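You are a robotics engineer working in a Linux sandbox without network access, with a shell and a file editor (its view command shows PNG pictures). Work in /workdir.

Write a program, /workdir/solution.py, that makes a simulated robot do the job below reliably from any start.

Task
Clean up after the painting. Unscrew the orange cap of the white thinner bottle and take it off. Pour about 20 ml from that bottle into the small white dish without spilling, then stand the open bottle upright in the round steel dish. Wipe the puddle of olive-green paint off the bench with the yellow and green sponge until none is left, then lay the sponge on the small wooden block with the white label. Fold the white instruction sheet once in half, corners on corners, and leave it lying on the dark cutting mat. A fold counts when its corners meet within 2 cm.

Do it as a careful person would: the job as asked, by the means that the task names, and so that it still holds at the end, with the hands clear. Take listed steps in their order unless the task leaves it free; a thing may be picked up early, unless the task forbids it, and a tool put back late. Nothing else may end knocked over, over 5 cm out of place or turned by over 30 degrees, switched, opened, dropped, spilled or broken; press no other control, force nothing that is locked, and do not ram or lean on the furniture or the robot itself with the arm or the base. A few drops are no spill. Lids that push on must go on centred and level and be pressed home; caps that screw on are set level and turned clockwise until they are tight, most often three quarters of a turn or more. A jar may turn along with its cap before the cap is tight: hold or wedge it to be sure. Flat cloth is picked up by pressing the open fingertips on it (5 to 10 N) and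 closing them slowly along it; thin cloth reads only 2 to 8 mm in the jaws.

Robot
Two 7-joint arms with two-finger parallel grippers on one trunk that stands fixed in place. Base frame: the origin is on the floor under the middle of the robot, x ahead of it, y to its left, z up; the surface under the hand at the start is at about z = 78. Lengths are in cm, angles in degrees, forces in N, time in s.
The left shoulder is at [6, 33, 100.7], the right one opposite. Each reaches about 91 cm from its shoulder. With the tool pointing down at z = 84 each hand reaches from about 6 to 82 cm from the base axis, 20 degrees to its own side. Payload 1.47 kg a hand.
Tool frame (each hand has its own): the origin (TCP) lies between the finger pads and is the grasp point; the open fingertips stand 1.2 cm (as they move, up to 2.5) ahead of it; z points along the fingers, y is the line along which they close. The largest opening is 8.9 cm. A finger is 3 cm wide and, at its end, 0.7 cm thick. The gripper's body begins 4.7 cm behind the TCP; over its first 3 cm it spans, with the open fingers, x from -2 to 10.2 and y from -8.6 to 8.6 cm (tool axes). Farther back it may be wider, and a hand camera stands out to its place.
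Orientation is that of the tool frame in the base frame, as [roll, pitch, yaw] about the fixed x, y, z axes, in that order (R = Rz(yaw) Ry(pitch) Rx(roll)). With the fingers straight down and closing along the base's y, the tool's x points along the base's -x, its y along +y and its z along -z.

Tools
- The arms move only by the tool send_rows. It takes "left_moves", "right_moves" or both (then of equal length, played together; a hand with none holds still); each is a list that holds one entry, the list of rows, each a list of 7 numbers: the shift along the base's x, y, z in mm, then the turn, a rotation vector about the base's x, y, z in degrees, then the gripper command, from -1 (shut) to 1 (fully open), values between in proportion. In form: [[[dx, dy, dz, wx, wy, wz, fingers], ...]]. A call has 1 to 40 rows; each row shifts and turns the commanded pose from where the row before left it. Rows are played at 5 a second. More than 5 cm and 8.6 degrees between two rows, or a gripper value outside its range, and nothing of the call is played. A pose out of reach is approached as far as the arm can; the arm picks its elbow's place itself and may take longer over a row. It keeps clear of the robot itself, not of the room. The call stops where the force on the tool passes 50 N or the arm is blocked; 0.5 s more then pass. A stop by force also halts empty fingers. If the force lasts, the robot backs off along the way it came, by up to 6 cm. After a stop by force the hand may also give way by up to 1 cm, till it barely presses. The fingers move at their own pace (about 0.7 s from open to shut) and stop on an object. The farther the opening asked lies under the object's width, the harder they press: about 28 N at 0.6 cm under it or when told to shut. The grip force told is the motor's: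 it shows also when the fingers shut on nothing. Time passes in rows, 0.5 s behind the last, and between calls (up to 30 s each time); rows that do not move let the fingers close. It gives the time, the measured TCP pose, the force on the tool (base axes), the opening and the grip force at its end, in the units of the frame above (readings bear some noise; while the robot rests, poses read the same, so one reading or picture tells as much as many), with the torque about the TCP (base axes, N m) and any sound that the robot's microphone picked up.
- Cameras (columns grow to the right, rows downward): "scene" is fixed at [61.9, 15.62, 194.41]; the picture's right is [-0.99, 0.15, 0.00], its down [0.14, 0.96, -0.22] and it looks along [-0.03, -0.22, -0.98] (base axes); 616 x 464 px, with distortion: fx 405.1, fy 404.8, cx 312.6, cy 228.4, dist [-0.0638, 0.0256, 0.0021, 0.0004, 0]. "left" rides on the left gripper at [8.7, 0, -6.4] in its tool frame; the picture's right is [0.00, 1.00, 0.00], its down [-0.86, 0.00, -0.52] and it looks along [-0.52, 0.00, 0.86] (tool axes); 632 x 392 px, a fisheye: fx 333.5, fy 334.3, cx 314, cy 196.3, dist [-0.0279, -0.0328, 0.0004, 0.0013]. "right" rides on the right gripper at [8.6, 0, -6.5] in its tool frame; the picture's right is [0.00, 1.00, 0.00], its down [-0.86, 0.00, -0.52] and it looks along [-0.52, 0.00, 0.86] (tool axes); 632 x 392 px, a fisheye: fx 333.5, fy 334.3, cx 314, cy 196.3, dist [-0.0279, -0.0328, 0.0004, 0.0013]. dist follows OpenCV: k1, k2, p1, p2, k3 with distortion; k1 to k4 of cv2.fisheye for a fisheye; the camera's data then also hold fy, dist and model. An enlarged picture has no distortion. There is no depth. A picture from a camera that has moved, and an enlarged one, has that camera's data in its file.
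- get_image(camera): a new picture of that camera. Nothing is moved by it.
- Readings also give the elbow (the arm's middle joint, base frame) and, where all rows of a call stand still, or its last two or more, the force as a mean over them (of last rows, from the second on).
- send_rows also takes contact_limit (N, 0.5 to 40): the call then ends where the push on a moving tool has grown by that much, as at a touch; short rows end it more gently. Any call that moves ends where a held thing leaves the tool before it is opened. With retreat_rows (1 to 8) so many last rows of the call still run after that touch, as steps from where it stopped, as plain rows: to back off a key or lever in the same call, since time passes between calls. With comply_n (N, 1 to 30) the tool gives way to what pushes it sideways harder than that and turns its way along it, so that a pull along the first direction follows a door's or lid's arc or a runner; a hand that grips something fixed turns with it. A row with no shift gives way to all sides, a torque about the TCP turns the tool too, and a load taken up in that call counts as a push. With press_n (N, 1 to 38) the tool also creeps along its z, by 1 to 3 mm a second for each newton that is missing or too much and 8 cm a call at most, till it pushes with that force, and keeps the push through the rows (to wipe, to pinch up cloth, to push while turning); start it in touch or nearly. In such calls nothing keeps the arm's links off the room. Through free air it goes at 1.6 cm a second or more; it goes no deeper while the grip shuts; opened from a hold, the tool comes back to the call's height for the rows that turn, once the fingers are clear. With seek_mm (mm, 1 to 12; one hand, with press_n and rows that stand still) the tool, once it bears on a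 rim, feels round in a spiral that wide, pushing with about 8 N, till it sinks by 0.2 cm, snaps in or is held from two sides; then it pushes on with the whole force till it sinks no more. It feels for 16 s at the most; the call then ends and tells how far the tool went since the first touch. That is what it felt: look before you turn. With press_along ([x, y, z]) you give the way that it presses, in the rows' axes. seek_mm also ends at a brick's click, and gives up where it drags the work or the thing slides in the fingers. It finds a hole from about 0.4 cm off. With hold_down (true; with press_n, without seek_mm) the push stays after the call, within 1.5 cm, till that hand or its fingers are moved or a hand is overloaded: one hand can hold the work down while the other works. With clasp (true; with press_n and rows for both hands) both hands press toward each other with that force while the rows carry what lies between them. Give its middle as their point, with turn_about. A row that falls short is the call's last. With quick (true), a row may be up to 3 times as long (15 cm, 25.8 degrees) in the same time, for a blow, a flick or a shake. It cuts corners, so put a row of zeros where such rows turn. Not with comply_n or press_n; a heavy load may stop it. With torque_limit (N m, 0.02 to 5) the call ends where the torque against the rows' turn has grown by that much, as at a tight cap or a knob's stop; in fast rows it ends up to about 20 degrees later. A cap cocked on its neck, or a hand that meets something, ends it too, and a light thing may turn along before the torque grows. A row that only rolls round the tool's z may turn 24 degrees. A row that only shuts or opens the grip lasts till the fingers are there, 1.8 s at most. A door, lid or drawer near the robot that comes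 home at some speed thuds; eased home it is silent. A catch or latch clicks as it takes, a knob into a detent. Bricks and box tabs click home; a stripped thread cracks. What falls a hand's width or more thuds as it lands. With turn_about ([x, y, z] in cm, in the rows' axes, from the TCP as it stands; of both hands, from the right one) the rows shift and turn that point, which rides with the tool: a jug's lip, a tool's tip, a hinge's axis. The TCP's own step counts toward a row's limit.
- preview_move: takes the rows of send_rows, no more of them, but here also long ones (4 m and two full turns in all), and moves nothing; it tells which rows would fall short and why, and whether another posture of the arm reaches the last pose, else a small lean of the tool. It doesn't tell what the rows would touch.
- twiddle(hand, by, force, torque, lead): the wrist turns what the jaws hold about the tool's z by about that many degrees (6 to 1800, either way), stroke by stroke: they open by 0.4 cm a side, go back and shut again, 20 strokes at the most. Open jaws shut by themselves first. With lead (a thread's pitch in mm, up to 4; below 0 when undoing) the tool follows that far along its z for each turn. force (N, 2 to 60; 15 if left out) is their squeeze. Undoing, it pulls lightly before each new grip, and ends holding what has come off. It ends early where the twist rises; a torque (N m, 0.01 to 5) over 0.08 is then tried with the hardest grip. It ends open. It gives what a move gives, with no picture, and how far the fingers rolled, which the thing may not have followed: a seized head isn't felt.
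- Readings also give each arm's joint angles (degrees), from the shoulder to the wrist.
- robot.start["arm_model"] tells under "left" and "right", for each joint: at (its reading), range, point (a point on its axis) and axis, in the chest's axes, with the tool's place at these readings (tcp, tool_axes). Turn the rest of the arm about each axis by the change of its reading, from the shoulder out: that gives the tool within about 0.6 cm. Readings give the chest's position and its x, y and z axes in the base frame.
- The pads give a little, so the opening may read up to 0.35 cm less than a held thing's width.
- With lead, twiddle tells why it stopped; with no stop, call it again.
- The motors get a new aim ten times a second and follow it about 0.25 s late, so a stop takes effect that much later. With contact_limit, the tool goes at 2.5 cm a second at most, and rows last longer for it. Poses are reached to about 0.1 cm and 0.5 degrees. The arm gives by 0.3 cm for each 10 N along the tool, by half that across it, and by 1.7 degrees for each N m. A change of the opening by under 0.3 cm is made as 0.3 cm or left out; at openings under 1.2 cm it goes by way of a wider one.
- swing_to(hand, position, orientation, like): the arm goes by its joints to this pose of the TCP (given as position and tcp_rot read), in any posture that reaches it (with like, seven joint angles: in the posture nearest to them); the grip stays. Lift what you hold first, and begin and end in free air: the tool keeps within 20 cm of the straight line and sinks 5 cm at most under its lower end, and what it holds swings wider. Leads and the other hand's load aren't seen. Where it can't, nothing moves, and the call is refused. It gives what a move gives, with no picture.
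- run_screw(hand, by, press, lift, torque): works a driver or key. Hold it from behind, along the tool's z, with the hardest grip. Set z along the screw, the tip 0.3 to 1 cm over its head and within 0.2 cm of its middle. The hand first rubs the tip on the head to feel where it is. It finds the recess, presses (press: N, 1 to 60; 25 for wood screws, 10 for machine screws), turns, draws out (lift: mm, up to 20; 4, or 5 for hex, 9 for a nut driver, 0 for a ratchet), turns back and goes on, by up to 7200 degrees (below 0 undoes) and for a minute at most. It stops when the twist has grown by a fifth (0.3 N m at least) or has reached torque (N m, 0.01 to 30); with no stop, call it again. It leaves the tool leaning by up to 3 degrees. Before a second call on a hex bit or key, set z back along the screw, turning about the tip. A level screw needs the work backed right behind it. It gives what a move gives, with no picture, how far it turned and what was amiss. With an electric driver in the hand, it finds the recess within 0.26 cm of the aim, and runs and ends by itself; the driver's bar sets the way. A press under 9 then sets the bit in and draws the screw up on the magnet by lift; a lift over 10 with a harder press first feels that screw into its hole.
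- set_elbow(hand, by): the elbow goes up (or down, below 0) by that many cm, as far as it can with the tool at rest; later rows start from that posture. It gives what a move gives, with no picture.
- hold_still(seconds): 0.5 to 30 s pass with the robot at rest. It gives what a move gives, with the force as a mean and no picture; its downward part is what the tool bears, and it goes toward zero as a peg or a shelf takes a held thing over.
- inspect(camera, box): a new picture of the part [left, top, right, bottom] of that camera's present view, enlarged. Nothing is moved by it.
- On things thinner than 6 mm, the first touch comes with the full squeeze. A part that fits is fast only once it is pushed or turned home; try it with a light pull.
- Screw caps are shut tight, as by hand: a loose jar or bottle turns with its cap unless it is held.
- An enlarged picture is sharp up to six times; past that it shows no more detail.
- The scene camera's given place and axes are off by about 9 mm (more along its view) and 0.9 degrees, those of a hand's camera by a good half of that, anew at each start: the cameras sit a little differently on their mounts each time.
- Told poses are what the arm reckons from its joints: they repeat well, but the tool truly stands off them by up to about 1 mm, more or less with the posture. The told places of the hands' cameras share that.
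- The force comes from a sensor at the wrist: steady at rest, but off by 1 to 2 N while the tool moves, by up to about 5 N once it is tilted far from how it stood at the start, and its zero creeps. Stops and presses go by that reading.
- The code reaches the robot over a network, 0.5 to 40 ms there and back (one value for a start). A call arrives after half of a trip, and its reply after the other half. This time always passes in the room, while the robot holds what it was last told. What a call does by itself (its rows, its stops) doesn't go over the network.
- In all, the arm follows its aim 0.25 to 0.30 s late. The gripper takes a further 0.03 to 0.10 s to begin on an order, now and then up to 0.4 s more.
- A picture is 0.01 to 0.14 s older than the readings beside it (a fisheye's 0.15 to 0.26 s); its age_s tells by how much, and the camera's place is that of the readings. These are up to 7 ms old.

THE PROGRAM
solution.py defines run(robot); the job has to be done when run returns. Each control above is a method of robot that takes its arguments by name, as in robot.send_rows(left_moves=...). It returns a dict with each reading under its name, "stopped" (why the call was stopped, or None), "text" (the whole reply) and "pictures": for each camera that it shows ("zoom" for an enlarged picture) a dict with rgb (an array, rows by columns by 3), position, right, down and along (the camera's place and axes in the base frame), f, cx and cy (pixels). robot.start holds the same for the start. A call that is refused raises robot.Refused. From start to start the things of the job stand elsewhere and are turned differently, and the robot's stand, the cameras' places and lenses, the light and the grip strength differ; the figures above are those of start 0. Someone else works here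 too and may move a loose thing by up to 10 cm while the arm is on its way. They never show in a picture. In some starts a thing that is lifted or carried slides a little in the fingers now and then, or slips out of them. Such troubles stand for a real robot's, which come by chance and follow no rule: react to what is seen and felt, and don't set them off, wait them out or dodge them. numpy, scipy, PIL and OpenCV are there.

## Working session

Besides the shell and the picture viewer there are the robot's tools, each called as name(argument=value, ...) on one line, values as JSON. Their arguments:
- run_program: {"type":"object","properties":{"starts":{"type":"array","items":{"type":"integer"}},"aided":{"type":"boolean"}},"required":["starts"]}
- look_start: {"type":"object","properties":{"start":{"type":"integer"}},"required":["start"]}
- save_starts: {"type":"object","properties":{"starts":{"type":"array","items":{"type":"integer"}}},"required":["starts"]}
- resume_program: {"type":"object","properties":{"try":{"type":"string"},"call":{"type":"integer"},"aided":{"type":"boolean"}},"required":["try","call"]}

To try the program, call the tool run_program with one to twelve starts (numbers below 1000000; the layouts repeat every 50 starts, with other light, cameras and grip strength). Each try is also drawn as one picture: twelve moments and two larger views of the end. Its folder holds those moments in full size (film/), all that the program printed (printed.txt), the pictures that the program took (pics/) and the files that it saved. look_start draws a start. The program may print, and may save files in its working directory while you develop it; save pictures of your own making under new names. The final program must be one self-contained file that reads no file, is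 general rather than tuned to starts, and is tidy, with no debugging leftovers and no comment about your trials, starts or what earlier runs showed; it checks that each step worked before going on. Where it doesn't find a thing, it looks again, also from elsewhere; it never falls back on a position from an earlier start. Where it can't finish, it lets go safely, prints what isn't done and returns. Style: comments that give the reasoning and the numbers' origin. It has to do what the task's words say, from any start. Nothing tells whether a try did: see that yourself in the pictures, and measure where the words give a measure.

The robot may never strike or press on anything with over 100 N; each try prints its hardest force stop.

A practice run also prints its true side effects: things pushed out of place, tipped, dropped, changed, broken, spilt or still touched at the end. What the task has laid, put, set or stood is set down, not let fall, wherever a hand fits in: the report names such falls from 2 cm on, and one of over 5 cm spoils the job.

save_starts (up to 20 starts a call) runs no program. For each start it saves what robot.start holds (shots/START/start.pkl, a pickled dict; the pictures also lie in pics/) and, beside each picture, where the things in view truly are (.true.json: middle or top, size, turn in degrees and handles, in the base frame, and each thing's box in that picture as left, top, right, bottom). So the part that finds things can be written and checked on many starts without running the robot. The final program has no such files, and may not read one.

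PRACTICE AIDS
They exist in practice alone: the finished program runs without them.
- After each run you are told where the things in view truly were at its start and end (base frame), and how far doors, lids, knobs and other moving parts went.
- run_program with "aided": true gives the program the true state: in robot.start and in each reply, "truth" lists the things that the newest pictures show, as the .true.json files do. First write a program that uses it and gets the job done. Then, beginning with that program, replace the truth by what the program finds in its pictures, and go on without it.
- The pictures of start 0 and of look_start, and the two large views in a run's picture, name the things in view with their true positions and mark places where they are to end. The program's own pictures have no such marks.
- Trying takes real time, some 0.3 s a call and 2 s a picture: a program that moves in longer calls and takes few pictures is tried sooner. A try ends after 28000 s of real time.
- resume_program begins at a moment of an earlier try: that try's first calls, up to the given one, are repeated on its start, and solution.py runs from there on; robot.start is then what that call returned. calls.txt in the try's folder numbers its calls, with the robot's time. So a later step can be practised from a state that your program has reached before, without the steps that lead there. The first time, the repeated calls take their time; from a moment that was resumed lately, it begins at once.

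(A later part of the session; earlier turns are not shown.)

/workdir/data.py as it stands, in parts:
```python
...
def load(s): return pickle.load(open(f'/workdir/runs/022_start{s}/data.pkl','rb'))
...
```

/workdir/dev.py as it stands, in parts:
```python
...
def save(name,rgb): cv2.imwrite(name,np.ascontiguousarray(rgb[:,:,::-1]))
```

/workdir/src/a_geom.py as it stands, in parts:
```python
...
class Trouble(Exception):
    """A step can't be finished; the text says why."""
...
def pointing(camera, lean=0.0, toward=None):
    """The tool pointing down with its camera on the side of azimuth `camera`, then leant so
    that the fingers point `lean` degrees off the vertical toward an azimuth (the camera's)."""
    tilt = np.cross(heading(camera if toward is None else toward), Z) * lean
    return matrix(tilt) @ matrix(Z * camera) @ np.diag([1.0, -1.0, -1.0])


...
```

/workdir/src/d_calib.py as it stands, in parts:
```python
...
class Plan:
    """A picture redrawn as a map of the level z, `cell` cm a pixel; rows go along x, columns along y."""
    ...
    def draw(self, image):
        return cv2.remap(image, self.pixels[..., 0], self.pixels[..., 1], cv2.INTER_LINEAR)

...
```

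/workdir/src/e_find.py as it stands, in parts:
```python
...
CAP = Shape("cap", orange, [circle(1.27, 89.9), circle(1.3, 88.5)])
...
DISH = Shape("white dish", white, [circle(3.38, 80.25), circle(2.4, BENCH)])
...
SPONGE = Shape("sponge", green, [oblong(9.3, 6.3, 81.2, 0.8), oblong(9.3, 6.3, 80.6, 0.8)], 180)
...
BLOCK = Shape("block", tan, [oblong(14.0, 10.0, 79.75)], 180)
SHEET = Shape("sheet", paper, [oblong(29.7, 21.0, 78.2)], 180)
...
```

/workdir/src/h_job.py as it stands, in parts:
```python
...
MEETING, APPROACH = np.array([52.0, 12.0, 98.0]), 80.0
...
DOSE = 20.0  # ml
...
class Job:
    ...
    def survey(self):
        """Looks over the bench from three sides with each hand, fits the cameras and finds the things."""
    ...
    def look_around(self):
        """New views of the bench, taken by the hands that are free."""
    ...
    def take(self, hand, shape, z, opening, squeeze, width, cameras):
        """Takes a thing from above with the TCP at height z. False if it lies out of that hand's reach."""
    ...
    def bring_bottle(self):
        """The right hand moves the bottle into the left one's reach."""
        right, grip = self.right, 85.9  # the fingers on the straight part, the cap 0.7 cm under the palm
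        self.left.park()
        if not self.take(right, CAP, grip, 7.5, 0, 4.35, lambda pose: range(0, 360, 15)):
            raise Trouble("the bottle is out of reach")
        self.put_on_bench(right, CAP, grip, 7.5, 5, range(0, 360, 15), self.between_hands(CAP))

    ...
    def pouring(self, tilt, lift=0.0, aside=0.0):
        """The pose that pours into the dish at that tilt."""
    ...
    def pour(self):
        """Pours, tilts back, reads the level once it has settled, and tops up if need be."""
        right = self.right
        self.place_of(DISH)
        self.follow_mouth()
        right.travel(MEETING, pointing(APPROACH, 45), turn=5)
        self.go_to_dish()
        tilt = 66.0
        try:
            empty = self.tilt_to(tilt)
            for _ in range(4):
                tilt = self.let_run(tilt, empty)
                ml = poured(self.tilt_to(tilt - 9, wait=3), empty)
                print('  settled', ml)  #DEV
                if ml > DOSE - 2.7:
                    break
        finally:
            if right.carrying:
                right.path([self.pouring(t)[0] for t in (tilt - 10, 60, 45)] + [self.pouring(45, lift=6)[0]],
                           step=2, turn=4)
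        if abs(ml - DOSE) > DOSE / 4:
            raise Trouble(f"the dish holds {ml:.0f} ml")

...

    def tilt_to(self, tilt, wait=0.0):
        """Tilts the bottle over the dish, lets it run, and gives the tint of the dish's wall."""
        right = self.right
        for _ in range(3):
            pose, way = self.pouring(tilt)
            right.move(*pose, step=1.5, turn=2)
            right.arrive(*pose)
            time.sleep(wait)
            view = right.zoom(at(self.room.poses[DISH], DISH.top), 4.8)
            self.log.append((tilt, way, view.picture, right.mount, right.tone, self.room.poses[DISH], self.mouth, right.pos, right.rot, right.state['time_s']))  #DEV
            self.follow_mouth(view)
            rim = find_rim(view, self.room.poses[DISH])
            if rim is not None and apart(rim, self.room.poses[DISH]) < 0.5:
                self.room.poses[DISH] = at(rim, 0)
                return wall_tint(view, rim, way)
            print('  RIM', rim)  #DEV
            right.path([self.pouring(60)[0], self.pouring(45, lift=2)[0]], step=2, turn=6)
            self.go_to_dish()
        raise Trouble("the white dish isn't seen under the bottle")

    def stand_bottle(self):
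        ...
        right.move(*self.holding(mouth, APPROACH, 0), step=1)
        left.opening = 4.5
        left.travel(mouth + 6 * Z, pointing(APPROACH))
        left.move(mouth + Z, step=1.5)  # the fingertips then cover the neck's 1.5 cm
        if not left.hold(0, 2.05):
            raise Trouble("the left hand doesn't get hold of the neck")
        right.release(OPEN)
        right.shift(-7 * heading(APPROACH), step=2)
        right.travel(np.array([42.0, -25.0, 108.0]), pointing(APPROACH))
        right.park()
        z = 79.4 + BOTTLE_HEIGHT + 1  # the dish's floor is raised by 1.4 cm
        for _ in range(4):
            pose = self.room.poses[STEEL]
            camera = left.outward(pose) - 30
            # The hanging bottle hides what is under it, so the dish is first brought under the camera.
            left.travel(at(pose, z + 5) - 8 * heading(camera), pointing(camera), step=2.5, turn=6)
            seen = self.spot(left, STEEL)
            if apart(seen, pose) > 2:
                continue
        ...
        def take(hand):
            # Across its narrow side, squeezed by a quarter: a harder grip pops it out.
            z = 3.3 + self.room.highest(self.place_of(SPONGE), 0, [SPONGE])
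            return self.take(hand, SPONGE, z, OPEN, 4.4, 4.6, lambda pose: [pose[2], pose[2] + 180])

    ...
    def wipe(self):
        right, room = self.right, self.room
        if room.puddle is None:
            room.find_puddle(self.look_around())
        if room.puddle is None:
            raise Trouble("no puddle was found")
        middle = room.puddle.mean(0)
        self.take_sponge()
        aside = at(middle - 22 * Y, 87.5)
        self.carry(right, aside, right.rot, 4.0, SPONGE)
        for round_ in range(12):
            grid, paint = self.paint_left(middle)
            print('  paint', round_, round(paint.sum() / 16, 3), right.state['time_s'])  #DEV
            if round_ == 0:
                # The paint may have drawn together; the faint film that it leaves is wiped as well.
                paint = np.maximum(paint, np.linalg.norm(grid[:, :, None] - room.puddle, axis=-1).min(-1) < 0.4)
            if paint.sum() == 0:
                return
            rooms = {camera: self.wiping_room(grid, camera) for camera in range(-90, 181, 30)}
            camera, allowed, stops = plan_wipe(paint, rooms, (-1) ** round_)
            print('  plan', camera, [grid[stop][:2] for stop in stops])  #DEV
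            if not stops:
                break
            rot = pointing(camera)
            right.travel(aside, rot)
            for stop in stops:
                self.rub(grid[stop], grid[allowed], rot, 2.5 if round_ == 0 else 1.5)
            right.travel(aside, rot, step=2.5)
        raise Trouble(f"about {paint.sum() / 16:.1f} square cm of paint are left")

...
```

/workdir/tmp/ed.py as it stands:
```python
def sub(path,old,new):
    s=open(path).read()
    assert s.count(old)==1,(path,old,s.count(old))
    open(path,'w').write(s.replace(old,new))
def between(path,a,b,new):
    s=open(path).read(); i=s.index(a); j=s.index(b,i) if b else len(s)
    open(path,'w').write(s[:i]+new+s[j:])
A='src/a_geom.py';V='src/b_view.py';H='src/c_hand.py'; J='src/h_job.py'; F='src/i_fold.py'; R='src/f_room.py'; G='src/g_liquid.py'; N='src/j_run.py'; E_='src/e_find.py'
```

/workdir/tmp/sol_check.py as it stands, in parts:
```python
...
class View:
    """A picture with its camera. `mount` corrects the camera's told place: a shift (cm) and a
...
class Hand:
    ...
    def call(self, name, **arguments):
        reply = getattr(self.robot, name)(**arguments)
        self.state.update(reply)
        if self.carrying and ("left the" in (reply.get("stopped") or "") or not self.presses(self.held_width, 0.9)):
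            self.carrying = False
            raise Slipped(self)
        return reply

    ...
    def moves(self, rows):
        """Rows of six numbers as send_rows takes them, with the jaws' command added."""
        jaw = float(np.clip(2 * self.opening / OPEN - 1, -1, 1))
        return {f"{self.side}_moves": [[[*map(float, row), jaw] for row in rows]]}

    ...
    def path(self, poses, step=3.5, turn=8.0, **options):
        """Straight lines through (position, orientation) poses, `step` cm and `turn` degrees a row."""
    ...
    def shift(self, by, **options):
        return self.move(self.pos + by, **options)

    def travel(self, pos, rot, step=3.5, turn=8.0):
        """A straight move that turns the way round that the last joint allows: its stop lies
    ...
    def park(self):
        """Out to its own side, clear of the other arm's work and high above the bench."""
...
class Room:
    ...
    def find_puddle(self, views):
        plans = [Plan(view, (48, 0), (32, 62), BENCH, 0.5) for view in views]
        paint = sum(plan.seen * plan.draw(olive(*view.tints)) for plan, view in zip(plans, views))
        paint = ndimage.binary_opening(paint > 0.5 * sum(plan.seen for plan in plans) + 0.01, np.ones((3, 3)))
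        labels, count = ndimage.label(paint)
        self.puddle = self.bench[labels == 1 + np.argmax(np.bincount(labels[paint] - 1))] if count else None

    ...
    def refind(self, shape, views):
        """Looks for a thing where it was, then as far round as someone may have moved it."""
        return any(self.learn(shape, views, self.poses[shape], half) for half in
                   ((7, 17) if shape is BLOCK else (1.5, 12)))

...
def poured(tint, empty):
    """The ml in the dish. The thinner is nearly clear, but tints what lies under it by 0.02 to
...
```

View /workdir/runs/035_start226/film.png

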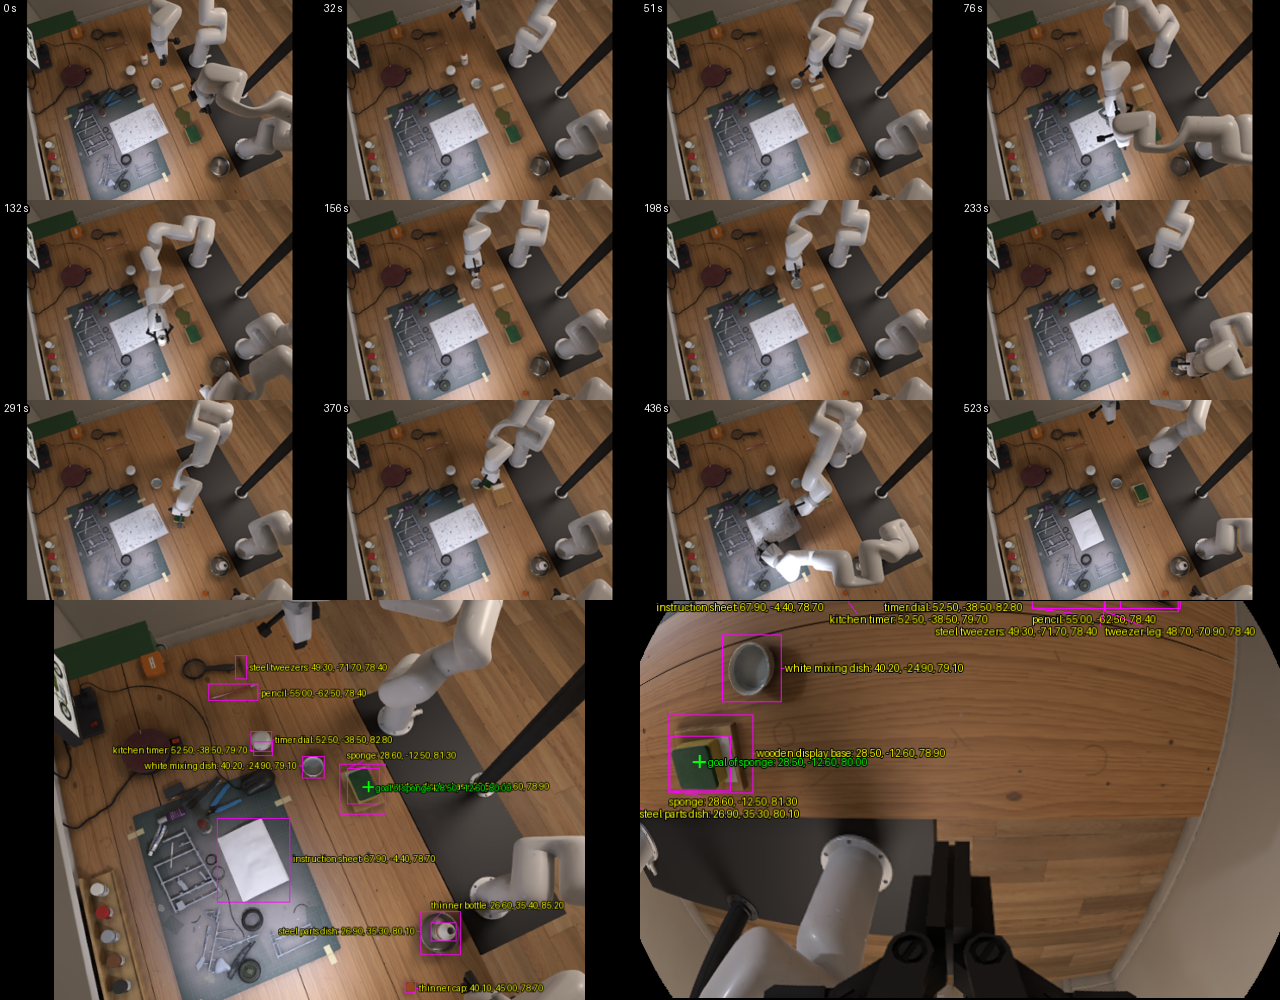

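```bash
cd /workdir; grep -h -i -o -E ".{0,80}(left the|slid|slip).{0,80}" runs/*/printed.txt runs/*/log.txt | sed 's/[0-9.-]\+/N/g' | sort | uniq -c | sort -rn | head -20; cat dev.py | head -30
```

```text
     12   STOP left N (left hand): the held thing left the tool; the commanded pose is now the measured one
      3   stopped: send_rows stopped in row N (left hand): the held thing left the tool; the commanded pose is now the measured one
      1 it turns too hard, or the strokes slip, at about N N m
      1   stopped: send_rows stopped in row N (right hand): the held thing left the tool; the commanded pose is now the measured one
import sys,time
sys.path.insert(0,'/workdir/src')
from c_hand import *
np.set_printoptions(precision=2,suppress=True,linewidth=170)
def hands(robot):
    st=dict(robot.start); L,R=Hand(robot,st,'left'),Hand(robot,st,'right')
    for h in (L,R): h.opening=0 if h.reading('gripper_force')>10 else h.width
    return st,L,R
def tr(st,name):
    for t in st.get('truth',[]):
        if t['name']==name: return t
def show(h,tag=''):
    print(tag,h.side,'t',h.state['time_s'],'p',h.pos,'F',h.reading('force'),'w',h.width,'q',h.reading('joint angles').round())
def ortho(view,c,half,z=78,res=0.05):
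    g=np.arange(-half,half,res); P=np.stack(np.broadcast_arrays(c[0]+g[:,None],c[1]+g[None,:],z),-1)
    return view.colours(P)
def save(name,rgb): cv2.imwrite(name,np.ascontiguousarray(rgb[:,:,::-1]))
```

```bash
cd /workdir; grep -n -i -B2 -A1 -E "left the" runs/*/printed.txt runs/*/log.txt | cut -c1-230 | head -70
```

```text
runs/006_start1/printed.txt-9- right t 25.0 p [53.12, -3.32, 79.98] rot [-180.0, -0.5, 4.1] F [0.7, -0.4, 6.5] M [-0.12, 0.01, 0.03] w 7.0 gf 3.0 q [65.9, 35.0, -37.9, 106.6, 28.1, 47.6, 9.7]
runs/006_start1/printed.txt-10- sheet ([[49.5, 5.6, 78.4], [51.4, -12.9, 78.1], [80.6, -11.0, 78.3], [78.7, 9.7, 78.3]], 80.6, 0.98)
runs/006_start1/printed.txt:11:  stopped: send_rows stopped in row 3 (right hand): the held thing left the tool; the commanded pose is now the measured one
runs/006_start1/printed.txt-12- right t 26.0 p [52.92, -3.45, 82.05] rot [180.0, -0.3, 4.1] F [-0.3, -0.2, 0.0] M [0.03, -0.02, -0.01] w 6.92 gf 0.0 q [66.8, 32.4, -39.1, 106.6, 26.0, 49.9, 11.0]
--
runs/010_start1/printed.txt-5- right t 24.4 p [47.31, -3.78, 80.87] rot [-139.9, 0.1, -86.1] F [-0.3, 0.4, -1.3] M [-0.05, -0.16, -0.05] w 0.0 gf 22.9 q [-74.2, -37.3, 109.9, 142.8, -38.7, -11.4, 176.5]
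runs/010_start1/printed.txt-6- right t 25.8 p [50.62, -3.51, 80.86] rot [-139.9, 0.2, -86.0] F [-1.0, 0.8, -1.7] M [-0.08, -0.19, -0.09] w 0.0 gf 23.0 q [-83.8, -37.2, 115.8, 137.3, -39.1, -10.9, 173.9]
runs/010_start1/printed.txt:7:  stopped: send_rows stopped in row 2 (left hand): the held thing left the tool; the commanded pose is now the measured one
runs/010_start1/printed.txt-8- sheet ([[50.5, 6.7, 79.0], [52.1, -13.4, 78.9], [81.5, -11.4, 78.3], [79.8, 9.3, 78.4]], 80.7, 1.0)
--
runs/012_start1/printed.txt-6- right t 22.2 p [46.87, -2.33, 80.84] rot [144.9, 0.0, 94.2] F [-0.2, 0.3, -1.3] M [-0.02, -0.14, -0.02] w 0.0 gf 22.8 q [51.5, 15.5, -14.6, 133.0, -82.4, 15.1, 22.3]
runs/012_start1/printed.txt-7- right t 23.8 p [50.76, -1.86, 80.83] rot [144.5, 0.0, 94.6] F [-9.0, -1.2, -0.4] M [0.03, -0.78, 0.02] w 0.0 gf 23.1 q [51.5, 20.4, -17.9, 127.2, -78.6, 11.9, 16.9]
runs/012_start1/printed.txt:8:  stopped: send_rows stopped in row 2 (left hand): the held thing left the tool; the commanded pose is now the measured one
runs/012_start1/printed.txt-9- sheet ([[51.9, 7.0, 78.3], [53.6, -13.5, 79.1], [83.0, -11.1, 78.4], [81.2, 9.7, 78.4]], 79.9, 1.0)
--
runs/014_start1/printed.txt-5- sheet ([[48.6, 4.3, 78.6], [49.8, -14.8, 78.8], [79.1, -13.8, 78.3], [77.7, 6.9, 78.4]], 80.5, 0.98)
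runs/014_start1/printed.txt-6- right t 23.4 p [48.43, -5.21, 80.55] rot [134.9, -0.1, 93.7] F [-1.4, 1.2, -2.3] M [-0.07, -0.22, -0.08] w 0.0 gf 22.7 q [36.4, 15.0, 0.3, 134.7, -112.1, 24.6, 48.7]
runs/014_start1/printed.txt:7:  stopped: send_rows stopped in row 2 (left hand): the held thing left the tool; the commanded pose is now the measured one
runs/014_start1/printed.txt-8- sheet ([[49.2, 4.8, 79.6], [51.1, -14.1, 82.3], [79.7, -14.1, 78.3], [78.6, 6.6, 78.4]], 82.3, 0.99)
--
runs/025_start0/log.txt-11-  arch1 [[0.1, 9.3, 0.6], [0.1, -9.5, 1.0], [29.4, -10.5, 0.3], [29.4, 10.3, 0.3]] [0.9 0.1 8.1] [0.4 0.  0.4]
runs/025_start0/log.txt-12-  in [[0.0, 9.4, 0.0], [-0.3, -9.3, 0.3], [29.2, -11.3, 0.3], [29.6, 9.6, 0.3]] [ 1.6 -0.4  7.5] [-1.7  0.6  0.8]
runs/025_start0/log.txt:13:  STOP left 3 (left hand): the held thing left the tool; the commanded pose is now the measured one
runs/025_start0/log.txt-14-  far [[0.4, 9.8, 0.6], [1.3, -10.1, 0.5], [30.7, -9.4, 0.3], [29.8, 11.4, 0.4]] [ 0.3 -0.4  0.7] [ 0.4 -0.1  0.5]
--
runs/025_start5/log.txt-11-  arch1 [[0.2, 9.3, 0.4], [0.2, -9.6, 1.0], [29.4, -10.8, 0.3], [29.5, 10.0, 0.3]] [-0.1  0.5  9.8] [0.6 0.2 0.4]
runs/025_start5/log.txt-12-  in [[0.2, 9.3, 0.2], [1.0, -7.0, 4.9], [28.9, -12.0, 0.3], [29.8, 8.7, 0.3]] [0.7 0.2 9.1] [-1.4  0.5  0. ]
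runs/025_start5/log.txt:13:  STOP left 3 (left hand): the held thing left the tool; the commanded pose is now the measured one
runs/025_start5/log.txt-14-  far [[-0.5, 9.3, 2.2], [3.2, -8.5, 4.6], [31.7, -6.5, 0.3], [28.5, 14.0, 0.3]] [-0.1  0.1 -0.2] [0.2 0.3 0.3]
--
runs/027_start0/log.txt-6-  w7.4 [[0.4, 9.0, 1.5], [0.8, -10.3, 0.3], [29.7, -10.1, 0.3], [29.4, 10.3, 0.7]] [-0.7 -1.1  8.3] [0.1 0.2 0.6]
runs/027_start0/log.txt-7-7.13
runs/027_start0/log.txt:8:  STOP left 3 (left hand): the held thing left the tool; the commanded pose is now the measured one
runs/027_start0/log.txt-9-  free [[0.1, 10.8, 0.1], [0.3, -9.9, 0.0], [29.7, -9.9, 0.3], [29.5, 10.8, 1.7]] [ 0.  -0.2 -0.1] [0.4 0.2 0.5]
--
runs/027_start1/log.txt-6-  w7.4 [[0.3, 9.6, 0.0], [0.5, -9.9, 0.0], [29.8, -10.3, 0.3], [29.6, 10.5, 0.3]] [-0.5  0.2  7.9] [-0.3  1.1 -2. ]
runs/027_start1/log.txt-7-7.56
runs/027_start1/log.txt:8:  STOP left 3 (left hand): the held thing left the tool; the commanded pose is now the measured one
runs/027_start1/log.txt-9-  free [[0.1, 10.0, 0.0], [0.5, -10.8, 0.0], [29.9, -10.3, 0.3], [29.6, 10.5, 0.4]] [-0.1 -0.3 -0.3] [-0.5  0.9 -1.9]
--
runs/027_start4/log.txt-6-  w7.4 [[0.7, 10.0, 0.0], [0.5, -10.2, 0.0], [29.7, -10.7, 0.5], [29.8, 10.0, 0.4]] [-0.2  1.6  7.7] [-2.5  0.3 -1.5]
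runs/027_start4/log.txt-7-7.48
runs/027_start4/log.txt:8:  STOP left 3 (left hand): the held thing left the tool; the commanded pose is now the measured one
runs/027_start4/log.txt-9-  free [[0.4, 10.3, 0.0], [0.1, -10.5, 0.0], [29.7, -10.9, 0.3], [29.8, 10.0, 0.4]] [ 0.1  0.1 -0.2] [-2.5  0.2 -1.3]
--
runs/027_start5/log.txt-6-  w7.4 [[0.7, 9.6, 0.0], [0.6, -9.9, 0.0], [29.8, -10.7, 0.3], [29.8, 10.1, 0.3]] [-0.1 -1.   8.6] [0.3 0.4 0.3]
runs/027_start5/log.txt-7-7.47
runs/027_start5/log.txt:8:  STOP left 3 (left hand): the held thing left the tool; the commanded pose is now the measured one
runs/027_start5/log.txt-9-  free [[0.4, 10.9, 0.0], [0.4, -10.0, 0.0], [29.8, -10.1, 0.3], [29.9, 10.7, 0.4]] [ 0.1 -0.4  0.2] [0.3 0.9 0.3]
--
runs/031_start2/log.txt-16-  mouth [1.1  0.85 0.45 1.   1.3  1.35 1.15 0.85 0.45] 0.75 1.0624999999999998
runs/031_start2/log.txt-17-  RETRY the sheet doesn't arch
runs/031_start2/log.txt:18:  STOP left 1 (left hand): the held thing left the tool; the commanded pose is now the measured one
runs/031_start2/log.txt-19-  found sheet [67.34 -0.07  2.08] [np.float64(0.63), np.float64(0.36), np.float64(0.31), np.float64(0.31)]
--
runs/031_start2/log.txt-25-  mouth [1.4  1.35 1.3  1.3  1.45 1.65 1.85 2.05 2.4 ] 2.5 1.5249999999999997
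runs/031_start2/log.txt-26-  RETRY the sheet doesn't arch
runs/031_start2/log.txt:27:  STOP left 4 (left hand): the held thing left the tool; the commanded pose is now the measured one
runs/031_start2/log.txt-28-  found sheet [67.86 -0.09  3.17] [np.float64(0.61), np.float64(0.33), np.float64(0.31), np.float64(0.29)]
--
runs/033_start23/log.txt-75-  SHORT right [-1.09 -5.08  1.1 ] [-6.08 -1.58  4.12] [ 103.9   72.4 -105.    94.8 -136.1  -71.2  137.7]
runs/033_start23/log.txt-76-  RETRY the right hand can't get to [44. -1. 98.]
runs/033_start23/log.txt:77:  STOP left 1 (left hand): the held thing left the tool; the commanded pose is now the measured one
runs/033_start23/log.txt-78-  found sheet [67.   -0.22  3.82] [np.float64(0.66), np.float64(0.38), np.float64(0.34), np.float64(0.31)]
--
runs/033_start23/log.txt-82-  SHORT right [-0.66 -2.87  0.68] [-3.25 -0.8   2.17] [  93.5   94.8 -125.1   92.8 -112.1  -89.2  124.5]
runs/033_start23/log.txt-83-  RETRY the right hand can't get to [44. -1. 98.]
runs/033_start23/log.txt:84:  STOP left 1 (left hand): the held thing left the tool; the commanded pose is now the measured one
runs/033_start23/log.txt-85-  found sheet [67.12 -1.09  4.69] [np.float64(0.62), np.float64(0.35), np.float64(0.33), np.float64(0.3)]
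--
```

```bash
cd /workdir; for d in runs/03[45]_*; do echo "== $d"; grep -E "set down" $d/log.txt | awk '{printf "%s %.2f | ",$3,$4}'; echo; grep -E "^  hold" $d/log.txt | awk '{printf "%s %s %s | ",substr($2,1,1),$3,$4}'; echo;  grep -E "^  mouth \[.*\] [0-9.]+$" $d/log.txt | tr -d '[]' | awk 'NF==6{m=sqrt($2*$2+$3*$3+$4*$4); if(m>0.25||$5>5||$5<-5) printf "(%d: %.2f %.2f %.2f %.1f) ",NR,$2,$3,$4,$5}'; echo; done 2>&1 | cut -c1-330
```

```text
== runs/034_start12
True -0.13 | True 0.03 | True 0.72 | True -0.04 | 
r 4.36 27.2 | l 2.55 28.1 | r 4.29 28.1 | l 2.05 27.7 | r 4.51 8.4 | 
(2: -0.04 -0.02 -0.35 1.8) (20: -0.14 0.11 -0.41 -1.1) 
== runs/034_start23
True -0.07 | True 0.00 | True -0.01 | True 0.04 | True -0.19 | 
r 4.37 27.4 | l 2.55 27.9 | r 4.33 28.0 | l 2.09 28.0 | l 4.56 9.0 | r 4.56 8.5 | 
(18: -0.30 0.10 -0.39 -2.5) 
== runs/034_start36
True 0.02 | True 0.08 | True 0.03 | True 0.09 | 
l 2.58 28.3 | r 4.28 27.7 | l 2.04 27.3 | l 4.59 8.1 | r 4.56 7.8 | 
(20: -0.41 0.23 -0.23 -2.6) 
== runs/034_start8
True 0.02 | True 0.10 | True -0.20 | 
l 2.61 28.1 | r 4.25 27.3 | l 2.03 28.1 | r 4.68 8.6 | 
(1: 0.26 0.08 -0.05 -1.2) (2: -0.17 -0.02 0.19 0.7) (3: 0.08 -0.03 -0.25 -0.5) 
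== runs/035_start101
True 0.04 | True 0.03 | True 0.02 | True -0.01 | True -0.16 | 
r 4.33 28.0 | l 2.56 27.9 | r 4.33 28.1 | l 2.56 27.9 | l 2.08 27.8 | l 4.6 7.8 | r 4.51 7.7 | 
(20: 0.01 -0.20 0.19 1.5) (22: -0.21 0.16 0.05 -2.1) 
== runs/035_start1011
True 0.08 | True 0.01 | True 0.11 | True -0.07 | True -0.20 | 
r 4.28 27.8 | l 2.6 27.7 | r 4.28 27.6 | l 2.52 27.9 | l 2.04 27.8 | l 4.6 8.4 | r 4.68 7.8 | 
(25: -0.44 0.09 -0.24 -3.9) 
== runs/035_start109
True 0.03 | True -0.01 | True 0.13 | True -0.01 | True -0.19 | 
r 4.35 27.9 | l 2.56 27.8 | r 4.32 27.7 | l 2.56 28.5 | l 2.08 28.0 | l 4.61 8.3 | r 4.61 8.6 | 
(1: 0.33 0.02 -0.03 -0.9) 
== runs/035_start154
True 0.07 | True 0.01 | True 0.45 | True 0.24 | True -0.29 | 
r 4.32 27.8 | l 2.61 28.5 | r 4.23 27.8 | l 2.61 28.0 | l 2.03 28.1 | l 4.64 7.3 | r 4.61 8.4 | 
(1: -0.22 0.04 0.27 1.6) (2: -0.27 -0.04 -0.28 4.9) (21: -0.24 0.04 -0.47 3.4) (22: -0.31 0.13 -0.40 -0.7) 
== runs/035_start166
True 0.03 | True 0.02 | True 0.19 | True -0.21 | 
l 2.59 28.0 | r 4.25 27.8 | l 2.56 27.9 | l 2.03 27.8 | l 4.68 7.5 | r 4.61 8.2 | 
(1: 0.00 0.04 0.26 -0.3) 
== runs/035_start219
True 0.02 | True 0.21 | True -0.04 | 
l 2.55 28.2 | r 4.32 27.4 | l 2.55 27.6 | l 2.07 27.7 | r 4.65 7.4 | 
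(1: 0.32 -0.02 0.33 -0.3) (25: -0.29 0.07 -0.27 -2.0) 
== runs/035_start226
True 0.10 | True 0.01 | True 0.01 | True -0.19 | 
r 4.28 28.0 | l 2.52 28.3 | r 4.37 27.3 | l 2.55 27.9 | l 2.07 27.6 | r 4.68 7.9 | 
(1: 0.00 0.03 0.41 0.1) (27: -0.32 0.14 -0.44 -2.3) 
== runs/035_start283
True 0.11 | True 0.02 | True 0.11 | True -0.10 | 
r 4.29 28.0 | l 2.6 27.7 | r 4.29 27.5 | l 2.55 27.8 | l 2.05 27.9 | r 4.69 7.2 | 
(1: 0.00 0.10 0.49 -0.1) (2: -0.44 -0.00 -0.57 4.2) (24: -0.43 0.17 -0.42 -3.4) 
```

```bash
cd /workdir; cat > tmp/e2.py <<'EOF'
import sys; sys.path.insert(0,'tmp')
from ed import *
between(J,"        tilt = 66.0\n        try:","    def tilt_to(",'''        tilt, ml = 66.0, 0.0
        try:
            empty = self.tilt_to(tilt)
            for _ in range(4):
                # Half of a step's 3 ml comes before the level is read, and 3 ml more till the stream ends.
                tilt = self.let_run(tilt, empty, max(DOSE - 4.5, ml + 1))
                ml = poured(self.tilt_to(tilt - 9, wait=3), empty)
                print('  settled', ml)  #DEV
                if ml > DOSE - 3.2:  # the least that can be topped up is about twice what is then missing
                    break
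        finally:
            if right.carrying:
                right.path([self.pouring(t)[0] for t in (tilt - 10, 60, 45)] + [self.pouring(45, lift=6)[0]],
                           step=2, turn=4)
        if abs(ml - DOSE) > DOSE / 4:
            raise Trouble(f"the dish holds {ml:.0f} ml")

    def let_run(self, tilt, empty, enough):
        """Tilts on till the dish holds enough ml, and returns the last tilt."""
        running = False
        while tilt < 110:
            ml = poured(self.tilt_to(tilt), empty)
            print('  tilt', round(tilt, 1), round(ml, 1), 0.0, self.right.state["time_s"])  #DEV
            if ml > enough:
                break
            # A degree gives about 4 ml. The tilt keeps growing: once the stream stalls, it starts with a gulp.
            running = running or ml > 0
            tilt += 0.5 if running else 1 if tilt > 77 else 3
        return tilt

''')
sub(J,'''        if room.puddle is None:
            room.find_puddle(self.look_around())
        if room.puddle is None:
''','''        views = self.look_around()  # what stands round the puddle may have been moved by now
        for shape in DISH, SPONGE, BLOCK, SHEET:
            if shape in room.poses:
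                room.refind(shape, views)
        if room.puddle is None:
            room.find_puddle(views)
        if room.puddle is None:
''')
sub(J,'''        right.travel(np.array([42.0, -25.0, 108.0]), pointing(APPROACH))
        right.park()
        z = 79.4''','''        right.travel(np.array([42.0, -25.0, 108.0]), pointing(APPROACH))
        z = 79.4''')
EOF
python tmp/e2.py
cat > exp_drop.py <<'EOF'
import sys,os,re,pickle,traceback,contextlib
sys.path.insert(0,'/workdir')
from dev import *
from i_fold import *
def run(robot):
    start=int(re.search(r'start(\d+)',os.getcwd()).group(1)); j=Job(robot); out={}
    h={0:2,1:5,2:9,3:14}[start//1000%4]
    with open('log.txt','w',buffering=1) as f, contextlib.redirect_stdout(f):
        try:
            j.survey(); L,R=j.left,j.right
            for _ in range(3):
                if j.take(L, CAP, 90.6, 5.5, 0, 2.56, lambda pose: [APPROACH - 90]): break
                j.bring_bottle()
            L.shift(Z*h,step=2.5); L.carrying=False; L.opening=5
            d=(MEETING-L.pos); d=d/np.linalg.norm(d[:2]); d[2]=0.3
            L.opening=0; rows=[np.r_[20*d,0,0,0]]*3
            m=L.moves(rows); L.opening=5; m['left_moves'][0]+=L.moves(rows)['left_moves'][0]
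            L.call('send_rows',**m); out['hand']=L.pos; L.park()
            out['views']=[(v.picture,v.mount if 0 else None) for v in []]
            vs=j.look_around(); out['views']=[(v.picture,(L if i<3 else R).mount,v.tone) for i,v in enumerate(vs)]
        except Exception as e: traceback.print_exc(file=f)
    pickle.dump(out,open('log.pkl','wb'))
EOF
cat > solution.py <<'EOF'
import sys; sys.path.insert(0,'/workdir')
import exp_drop
def run(robot): exp_drop.run(robot)
EOF
python -c "import exp_drop"
```

```text
(no output)
```

run_program(starts=[1016,2019,3008,3036,2001], aided=true)

```text
start 1016: the program ran to its end; ended at 70 s after 37 calls; force stops 0; side effects: thinner was dropped, not set down; sponge was laid on the spill, not wiped over it; picture: runs/036_start1016/film.png
truly, at the start (base frame, cm): thinner bottle middle [26.1, -20.2, 83.8], turned -125.0 degrees; white mixing dish middle [27.1, -4.7, 79.1], turned -45.0 degrees; dish top [46.3, 29.7, 79.4], turned -180.0 degrees; sponge middle [29.8, 34.8, 79.6]; wooden display base middle [35.5, -45.8, 78.9], turned 97.0 degrees; instruction sheet middle [65.7, 2.5, 78.3], its own corners [[50.2, 11.8, 78.0], [51.7, -8.9, 78.0], [81.1, -6.8, 78.3], [79.6, 13.9, 78.4]], 100% lying open; cutting mat top [75.3, 3.8, 78.3], turned -90.0 degrees; thinner cap middle [26.1, -20.2, 89.2], turned -125.0 degrees; steel parts dish middle [46.3, 29.7, 80.1], turned -180.0 degrees; timer dial middle [57.5, -33.5, 82.8], turned to 0.0 degrees (shut 0.0, open 355.0); kitchen timer middle [57.5, -33.5, 79.7], turned -90.0 degrees; black computer mouse middle [63.0, -21.9, 80.1], turned -87.0 degrees
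truly, at the end (base frame, cm): thinner bottle middle [30.4, -15.0, 83.8], turned -124.0 degrees; white mixing dish middle [27.1, -4.7, 79.1], turned -45.0 degrees; dish top [46.3, 29.7, 79.4], turned -180.0 degrees; sponge middle [29.8, 34.8, 79.6]; wooden display base middle [35.5, -45.8, 78.9], turned 97.0 degrees; instruction sheet middle [65.7, 2.5, 78.3], its own corners [[50.2, 11.8, 78.0], [51.7, -8.9, 78.0], [81.1, -6.8, 78.3], [79.6, 13.9, 78.4]], 100% lying open; cutting mat top [75.3, 3.8, 78.3], turned -90.0 degrees; steel parts dish middle [46.3, 29.7, 80.1], turned -180.0 degrees; timer dial middle [57.5, -33.5, 82.8], turned to 0.0 degrees (shut 0.0, open 355.0); wooden stirrer middle [55.7, 60.5, 78.1], turned -88.0 degrees; tweezer leg middle [53.7, -65.9, 78.4], turned to -0.0 degrees (shut 0.0, open 6.0); steel tweezers middle [54.3, -66.7, 78.4], turned -90.0 degrees; pencil middle [60.0, -57.5, 78.4], turned -2.0 degrees; thinner cap middle [30.4, -15.0, 89.2], turned -124.0 degrees; yellow paint brush middle [59.2, 59.0, 78.2], turned -96.0 degrees; kitchen timer middle [57.5, -33.5, 79.7], turned -90.0 degrees
truly, parts that move: timer dial turns from 0 (shut) to 355 (open) degrees: 0 at the start, 0 to 0 on the way, 0 at the end; lamp head turns from -25 (shut) to 45 (open) degrees: 0 at the start, 0 to 0 on the way, 0 at the end; left mouse button turns from 0 (shut) to 2 (open) degrees: -0 at the start, -0 to -0 on the way, -0 at the end; right mouse button turns from 0 (shut) to 2 (open) degrees: -0 at the start, -0 to -0 on the way, -0 at the end; scroll wheel turns from 0 (shut) to 360 (open) degrees: 0 at the start, 0 to 0 on the way, 0 at the end; tweezer leg turns from 0 (shut) to 6 (open) degrees: -0 at the start, -0 to -0 on the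 way, -0 at the end

start 2019: the program ran to its end; ended at 64 s after 37 calls; force stops 0; side effects: thinner tipped; thinner was dropped, not set down; sponge was laid on the spill, not wiped over it; picture: runs/036_start2019/film.png
truly, at the start (base frame, cm): thinner bottle middle [31.9, -5.9, 83.8], turned -41.0 degrees; white mixing dish middle [28.1, -19.4, 79.1], turned -9.0 degrees; dish top [26.0, 39.1, 79.4], turned -134.0 degrees; sponge middle [39.4, 21.3, 79.6]; wooden display base middle [38.0, -36.9, 78.9], turned 137.0 degrees; instruction sheet middle [60.7, 2.5, 78.3], its own corners [[45.2, 11.8, 78.0], [46.7, -8.9, 78.0], [76.1, -6.8, 78.3], [74.6, 13.9, 78.4]], 100% lying open; cutting mat top [70.3, 3.8, 78.3], turned -90.0 degrees; thinner cap middle [31.9, -5.9, 89.2], turned -41.0 degrees; timer dial middle [52.5, -33.5, 82.8], turned to 0.0 degrees (shut 0.0, open 355.0); black computer mouse middle [58.0, -21.9, 80.1], turned -87.0 degrees; left mouse button middle [60.3, -20.0, 81.0], turned to -0.0 degrees (shut 0.0, open 2.0); right mouse button middle [60.6, -23.5, 81.0], turned to -0.0 degrees (shut 0.0, open 2.0); kitchen timer middle [52.5, -33.5, 79.7], turned -90.0 degrees; blue sprue nippers middle [70.9, -18.1, 78.7], turned -90.0 degrees; nipper handle middle [70.9, -21.9, 78.7], turned to -0.0 degrees (shut 0.0, open 18.0); curved black tubing middle [60.0, 18.8, 78.4]
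truly, at the end (base frame, cm): thinner bottle middle [36.4, 7.3, 80.2], turned 165.0 degrees; white mixing dish middle [28.1, -19.4, 79.1], turned -9.0 degrees; dish top [26.0, 39.1, 79.4], turned -134.0 degrees; sponge middle [39.4, 21.3, 79.6]; wooden display base middle [38.0, -36.9, 78.9], turned 137.0 degrees; instruction sheet middle [60.7, 2.5, 78.3], its own corners [[45.2, 11.8, 78.0], [46.7, -8.9, 78.0], [76.1, -6.8, 78.3], [74.6, 13.9, 78.4]], 100% lying open; cutting mat top [70.3, 3.8, 78.3], turned -90.0 degrees; steel parts dish middle [26.0, 39.1, 80.1], turned -134.0 degrees; timer dial middle [52.5, -33.5, 82.8], turned to 0.0 degrees (shut 0.0, open 355.0); wooden stirrer middle [50.7, 60.5, 78.1], turned -88.0 degrees; lamp head middle [69.0, 46.8, 117.3], turned to 0.0 degrees (shut -25.0, open 45.0); tweezer leg middle [48.7, -65.9, 78.4], turned to -0.0 degrees (shut 0.0, open 6.0); pencil middle [55.0, -57.5, 78.4], turned -2.0 degrees; steel tweezers middle [49.3, -66.7, 78.4], turned -90.0 degrees; yellow paint brush middle [54.2, 59.0, 78.2], turned -96.0 degrees; kitchen timer middle [52.5, -33.5, 79.7], turned -90.0 degrees
truly, parts that move: timer dial turns from 0 (shut) to 355 (open) degrees: 0 at the start, 0 to 0 on the way, 0 at the end; left mouse button turns from 0 (shut) to 2 (open) degrees: -0 at the start, -0 to -0 on the way, -0 at the end; right mouse button turns from 0 (shut) to 2 (open) degrees: -0 at the start, -0 to -0 on the way, -0 at the end; nipper handle turns from 0 (shut) to 18 (open) degrees: -0 at the start, -0 to -0 on the way, -0 at the end; lamp head turns from -25 (shut) to 45 (open) degrees: 0 at the start, 0 to 0 on the way, 0 at the end; scroll wheel turns from 0 (shut) to 360 (open) degrees: 0 at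 the start, 0 to 0 on the way, 0 at the end; tweezer leg turns from 0 (shut) to 6 (open) degrees: -0 at the start, -0 to -0 on the way, -0 at the end

start 3008: the program ran to its end; ended at 66 s after 37 calls; force stops 0; side effects: thinner was dropped, not set down; sponge was laid on the spill, not wiped over it; picture: runs/036_start3008/film.png
truly, at the start (base frame, cm): thinner bottle middle [42.2, -21.5, 83.8], turned 107.0 degrees; white mixing dish middle [26.6, -2.2, 79.1], turned -116.0 degrees; dish top [43.6, 46.4, 79.4], turned 150.0 degrees; sponge middle [27.2, 19.8, 79.6]; wooden display base middle [40.6, -3.0, 78.9], turned -106.0 degrees; instruction sheet middle [65.7, 7.5, 78.3], its own corners [[50.2, 16.8, 78.0], [51.7, -3.9, 78.0], [81.1, -1.8, 78.3], [79.7, 18.9, 78.4]], 100% lying open; cutting mat top [75.3, 8.8, 78.3], turned -90.0 degrees; thinner cap middle [42.2, -21.5, 89.2], turned 107.0 degrees; timer dial middle [57.5, -28.5, 82.8], turned to 0.0 degrees (shut 0.0, open 355.0); kitchen timer middle [57.5, -28.5, 79.7], turned -90.0 degrees; black computer mouse middle [63.0, -16.9, 80.1], turned -87.0 degrees; right mouse button middle [65.6, -18.5, 81.0], turned to -0.0 degrees (shut 0.0, open 2.0); left mouse button middle [65.3, -15.0, 81.0], turned to -0.0 degrees (shut 0.0, open 2.0); blue sprue nippers middle [75.9, -13.1, 78.7], turned -90.0 degrees; nipper handle middle [75.9, -16.9, 78.7], turned to -0.0 degrees (shut 0.0, open 18.0); steel parts dish middle [43.6, 46.4, 80.1], turned 150.0 degrees
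truly, at the end (base frame, cm): thinner bottle middle [44.4, -14.5, 83.8], turned 107.0 degrees; white mixing dish middle [26.6, -2.2, 79.1], turned -116.0 degrees; dish top [43.6, 46.4, 79.4], turned 150.0 degrees; sponge middle [27.2, 19.8, 79.6]; wooden display base middle [40.6, -3.0, 78.9], turned -106.0 degrees; instruction sheet middle [65.7, 7.5, 78.3], its own corners [[50.2, 16.8, 78.0], [51.7, -3.9, 78.0], [81.1, -1.8, 78.3], [79.7, 18.9, 78.4]], 100% lying open; cutting mat top [75.3, 8.8, 78.3], turned -90.0 degrees; steel parts dish middle [43.6, 46.4, 80.1], turned 150.0 degrees; tweezer leg middle [53.7, -60.9, 78.4], turned to -0.0 degrees (shut 0.0, open 6.0); steel tweezers middle [54.3, -61.7, 78.4], turned -90.0 degrees; pencil middle [60.0, -52.5, 78.4], turned -2.0 degrees; wooden stirrer middle [55.7, 65.5, 78.1], turned -88.0 degrees; timer dial middle [57.5, -28.5, 82.8], turned to 0.0 degrees (shut 0.0, open 355.0); thinner cap middle [44.4, -14.5, 89.2], turned 107.0 degrees; yellow paint brush middle [59.2, 64.0, 78.2], turned -96.0 degrees; kitchen timer middle [57.5, -28.5, 79.7], turned -90.0 degrees
truly, parts that move: timer dial turns from 0 (shut) to 355 (open) degrees: 0 at the start, 0 to 0 on the way, 0 at the end; right mouse button turns from 0 (shut) to 2 (open) degrees: -0 at the start, -0 to -0 on the way, -0 at the end; left mouse button turns from 0 (shut) to 2 (open) degrees: -0 at the start, -0 to -0 on the way, -0 at the end; nipper handle turns from 0 (shut) to 18 (open) degrees: -0 at the start, -0 to -0 on the way, -0 at the end; scroll wheel turns from 0 (shut) to 360 (open) degrees: 0 at the start, 0 to 0 on the way, 0 at the end; tweezer leg turns from 0 (shut) to 6 (open) degrees: -0 at the start, -0 to -0 on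 the way, -0 at the end

start 3036: the program ran to its end; ended at 63 s after 37 calls; force stops 0; side effects: thinner was dropped, not set down; sponge was laid on the spill, not wiped over it; picture: runs/036_start3036/film.png
truly, at the start (base frame, cm): thinner bottle middle [46.7, 3.1, 83.8], turned 52.0 degrees; white mixing dish middle [26.5, -25.4, 79.1], turned 135.0 degrees; dish top [39.3, 23.8, 79.4], turned 3.0 degrees; sponge middle [38.3, 41.2, 79.6]; wooden display base middle [41.5, -18.3, 78.9], turned 120.0 degrees; instruction sheet middle [65.7, 7.5, 78.3], its own corners [[50.2, 16.8, 78.0], [51.7, -3.9, 78.0], [81.1, -1.8, 78.3], [79.7, 18.9, 78.4]], 100% lying open; cutting mat top [75.3, 8.8, 78.3], turned -90.0 degrees; thinner cap middle [46.7, 3.1, 89.2], turned 52.0 degrees; steel parts dish middle [39.3, 23.8, 80.1], turned 3.0 degrees; timer dial middle [57.5, -28.5, 82.8], turned to 0.0 degrees (shut 0.0, open 355.0); black computer mouse middle [63.0, -16.9, 80.1], turned -87.0 degrees; left mouse button middle [65.3, -15.0, 81.0], turned to -0.0 degrees (shut 0.0, open 2.0); kitchen timer middle [57.5, -28.5, 79.7], turned -90.0 degrees; right mouse button middle [65.6, -18.5, 81.0], turned to -0.0 degrees (shut 0.0, open 2.0); narrow sprue middle [69.8, 30.7, 78.7], turned -90.0 degrees; lamp head middle [74.0, 51.8, 117.3], turned to 0.0 degrees (shut -25.0, open 45.0)
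truly, at the end (base frame, cm): thinner bottle middle [50.2, 9.6, 83.8], turned 45.0 degrees; white mixing dish middle [26.5, -25.4, 79.1], turned 135.0 degrees; dish top [39.3, 23.8, 79.4], turned 3.0 degrees; sponge middle [38.3, 41.2, 79.6]; wooden display base middle [41.5, -18.3, 78.9], turned 120.0 degrees; instruction sheet middle [65.7, 7.5, 78.3], its own corners [[50.2, 16.8, 78.0], [51.7, -3.9, 78.0], [81.2, -1.8, 78.3], [79.6, 19.0, 78.4]], 100% lying open; cutting mat top [75.3, 8.8, 78.3], turned -90.0 degrees; tweezer leg middle [53.7, -60.9, 78.4], turned to -0.0 degrees (shut 0.0, open 6.0); steel tweezers middle [54.3, -61.7, 78.4], turned -90.0 degrees; pencil middle [60.0, -52.5, 78.4], turned -2.0 degrees; steel parts dish middle [39.3, 23.8, 80.1], turned 3.0 degrees; wooden stirrer middle [55.7, 65.5, 78.1], turned -88.0 degrees; timer dial middle [57.5, -28.5, 82.8], turned to 0.0 degrees (shut 0.0, open 355.0); lamp head middle [74.0, 51.8, 117.3], turned to 0.0 degrees (shut -25.0, open 45.0); yellow paint brush middle [59.2, 64.0, 78.2], turned -96.0 degrees; kitchen timer middle [57.5, -28.5, 79.7], turned -90.0 degrees
truly, parts that move: timer dial turns from 0 (shut) to 355 (open) degrees: 0 at the start, 0 to 0 on the way, 0 at the end; left mouse button turns from 0 (shut) to 2 (open) degrees: -0 at the start, -0 to -0 on the way, -0 at the end; right mouse button turns from 0 (shut) to 2 (open) degrees: -0 at the start, -0 to -0 on the way, -0 at the end; lamp head turns from -25 (shut) to 45 (open) degrees: 0 at the start, 0 to 0 on the way, 0 at the end; scroll wheel turns from 0 (shut) to 360 (open) degrees: 0 at the start, 0 to 0 on the way, 0 at the end; tweezer leg turns from 0 (shut) to 6 (open) degrees: -0 at the start, -0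 to -0 on the way, -0 at the end

start 2001: the program ran to its end; ended at 88 s after 52 calls; force stops 0; side effects: thinner tipped; thinner was dropped, not set down; sponge was laid on the spill, not wiped over it; picture: runs/036_start2001/film.png
truly, at the start (base frame, cm): thinner bottle middle [42.9, -27.0, 83.8], turned 173.0 degrees; white mixing dish middle [32.6, -21.9, 79.1], turned -137.0 degrees; dish top [45.3, 39.7, 79.4], turned 33.0 degrees; sponge middle [30.8, 33.6, 79.6]; wooden display base middle [33.2, -34.9, 78.9], turned 180.0 degrees; instruction sheet middle [65.7, -2.5, 78.3], its own corners [[50.2, 6.8, 78.0], [51.7, -13.9, 78.0], [81.1, -11.8, 78.3], [79.6, 8.9, 78.4]], 100% lying open; cutting mat top [75.3, -1.2, 78.3], turned -90.0 degrees; thinner cap middle [42.9, -27.0, 89.2], turned 173.0 degrees; steel parts dish middle [45.3, 39.7, 80.1], turned 33.0 degrees; timer dial middle [57.5, -38.5, 82.8], turned to 0.0 degrees (shut 0.0, open 355.0); narrow sprue middle [69.8, 20.7, 78.7], turned -90.0 degrees; black computer mouse middle [63.0, -26.9, 80.1], turned -87.0 degrees
truly, at the end (base frame, cm): thinner bottle middle [49.8, -7.2, 80.2], turned 121.0 degrees; white mixing dish middle [32.6, -21.9, 79.1], turned -137.0 degrees; dish top [45.3, 39.7, 79.4], turned 33.0 degrees; sponge middle [30.8, 33.6, 79.6]; wooden display base middle [33.2, -34.9, 78.9], turned 180.0 degrees; instruction sheet middle [65.6, -2.5, 78.3], its own corners [[50.1, 6.8, 78.0], [51.6, -14.0, 78.0], [81.0, -11.9, 78.3], [79.6, 8.9, 78.4]], 100% lying open; cutting mat top [75.3, -1.2, 78.3], turned -90.0 degrees; steel parts dish middle [45.3, 39.7, 80.1], turned 33.0 degrees; timer dial middle [57.5, -38.5, 82.8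], turned to 0.0 degrees (shut 0.0, open 355.0); wooden stirrer middle [55.7, 55.5, 78.1], turned -88.0 degrees; kitchen timer middle [57.5, -38.5, 79.7], turned -90.0 degrees; yellow paint brush middle [59.2, 54.1, 78.2], turned -96.0 degrees; pencil middle [60.0, -62.5, 78.4], turned -2.0 degrees; tweezer leg middle [53.7, -70.9, 78.4], turned to -0.0 degrees (shut 0.0, open 6.0); steel tweezers middle [54.3, -71.7, 78.4], turned -90.0 degrees; blue paint brush middle [63.1, 56.5, 78.3], turned -85.0 degrees
truly, parts that move: timer dial turns from 0 (shut) to 355 (open) degrees: 0 at the start, 0 to 0 on the way, 0 at the end; lamp head turns from -25 (shut) to 45 (open) degrees: 0 at the start, 0 to 0 on the way, 0 at the end; left mouse button turns from 0 (shut) to 2 (open) degrees: -0 at the start, -0 to -0 on the way, -0 at the end; right mouse button turns from 0 (shut) to 2 (open) degrees: -0 at the start, -0 to -0 on the way, -0 at the end; scroll wheel turns from 0 (shut) to 360 (open) degrees: 0 at the start, 0 to 0 on the way, 0 at the end; tweezer leg turns from 0 (shut) to 6 (open) degrees: -0 at the start, -0 to -0 on the way, -0 at the end; nipper handle turns from 0 (shut) to 18 (open) degrees: -0 at the start, -0 to -0 on the way, -0 at the end
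```

```bash
cd /workdir; cat > tmp/ly.py <<'EOF'
import sys,pickle; sys.path.insert(0,'/workdir')
from dev import *
from i_fold import *
rows=[]
for d,c in (('036_start2019',(36.4,7.3)),('036_start2001',(49.8,-7.2))):
    o=pickle.load(open(f'runs/{d}/log.pkl','rb')); print(o['hand'])
    vs=[View(*v) for v in o['views']]
    ims=[]
    for v in [vs[1],vs[2],vs[4],vs[5]]:
        ims.append(Plan(v,c,10,80.2,0.0625).rgb)
    rows.append(np.hstack(ims))
    rows.append(np.hstack([np.dstack([Plan(v,c,10,80.2,0.0625).draw(t(*v.tints).astype(np.float32))*255 for t in (orange,white,paper)]).astype(np.uint8) for v in [vs[1],vs[2],vs[4],vs[5]]]))
save('tmp/m.png',np.vstack(rows))
EOF
python tmp/ly.py
```

```text
[ 40.81   2.1  103.23]
[ 44.6   -6.42 103.24]
```

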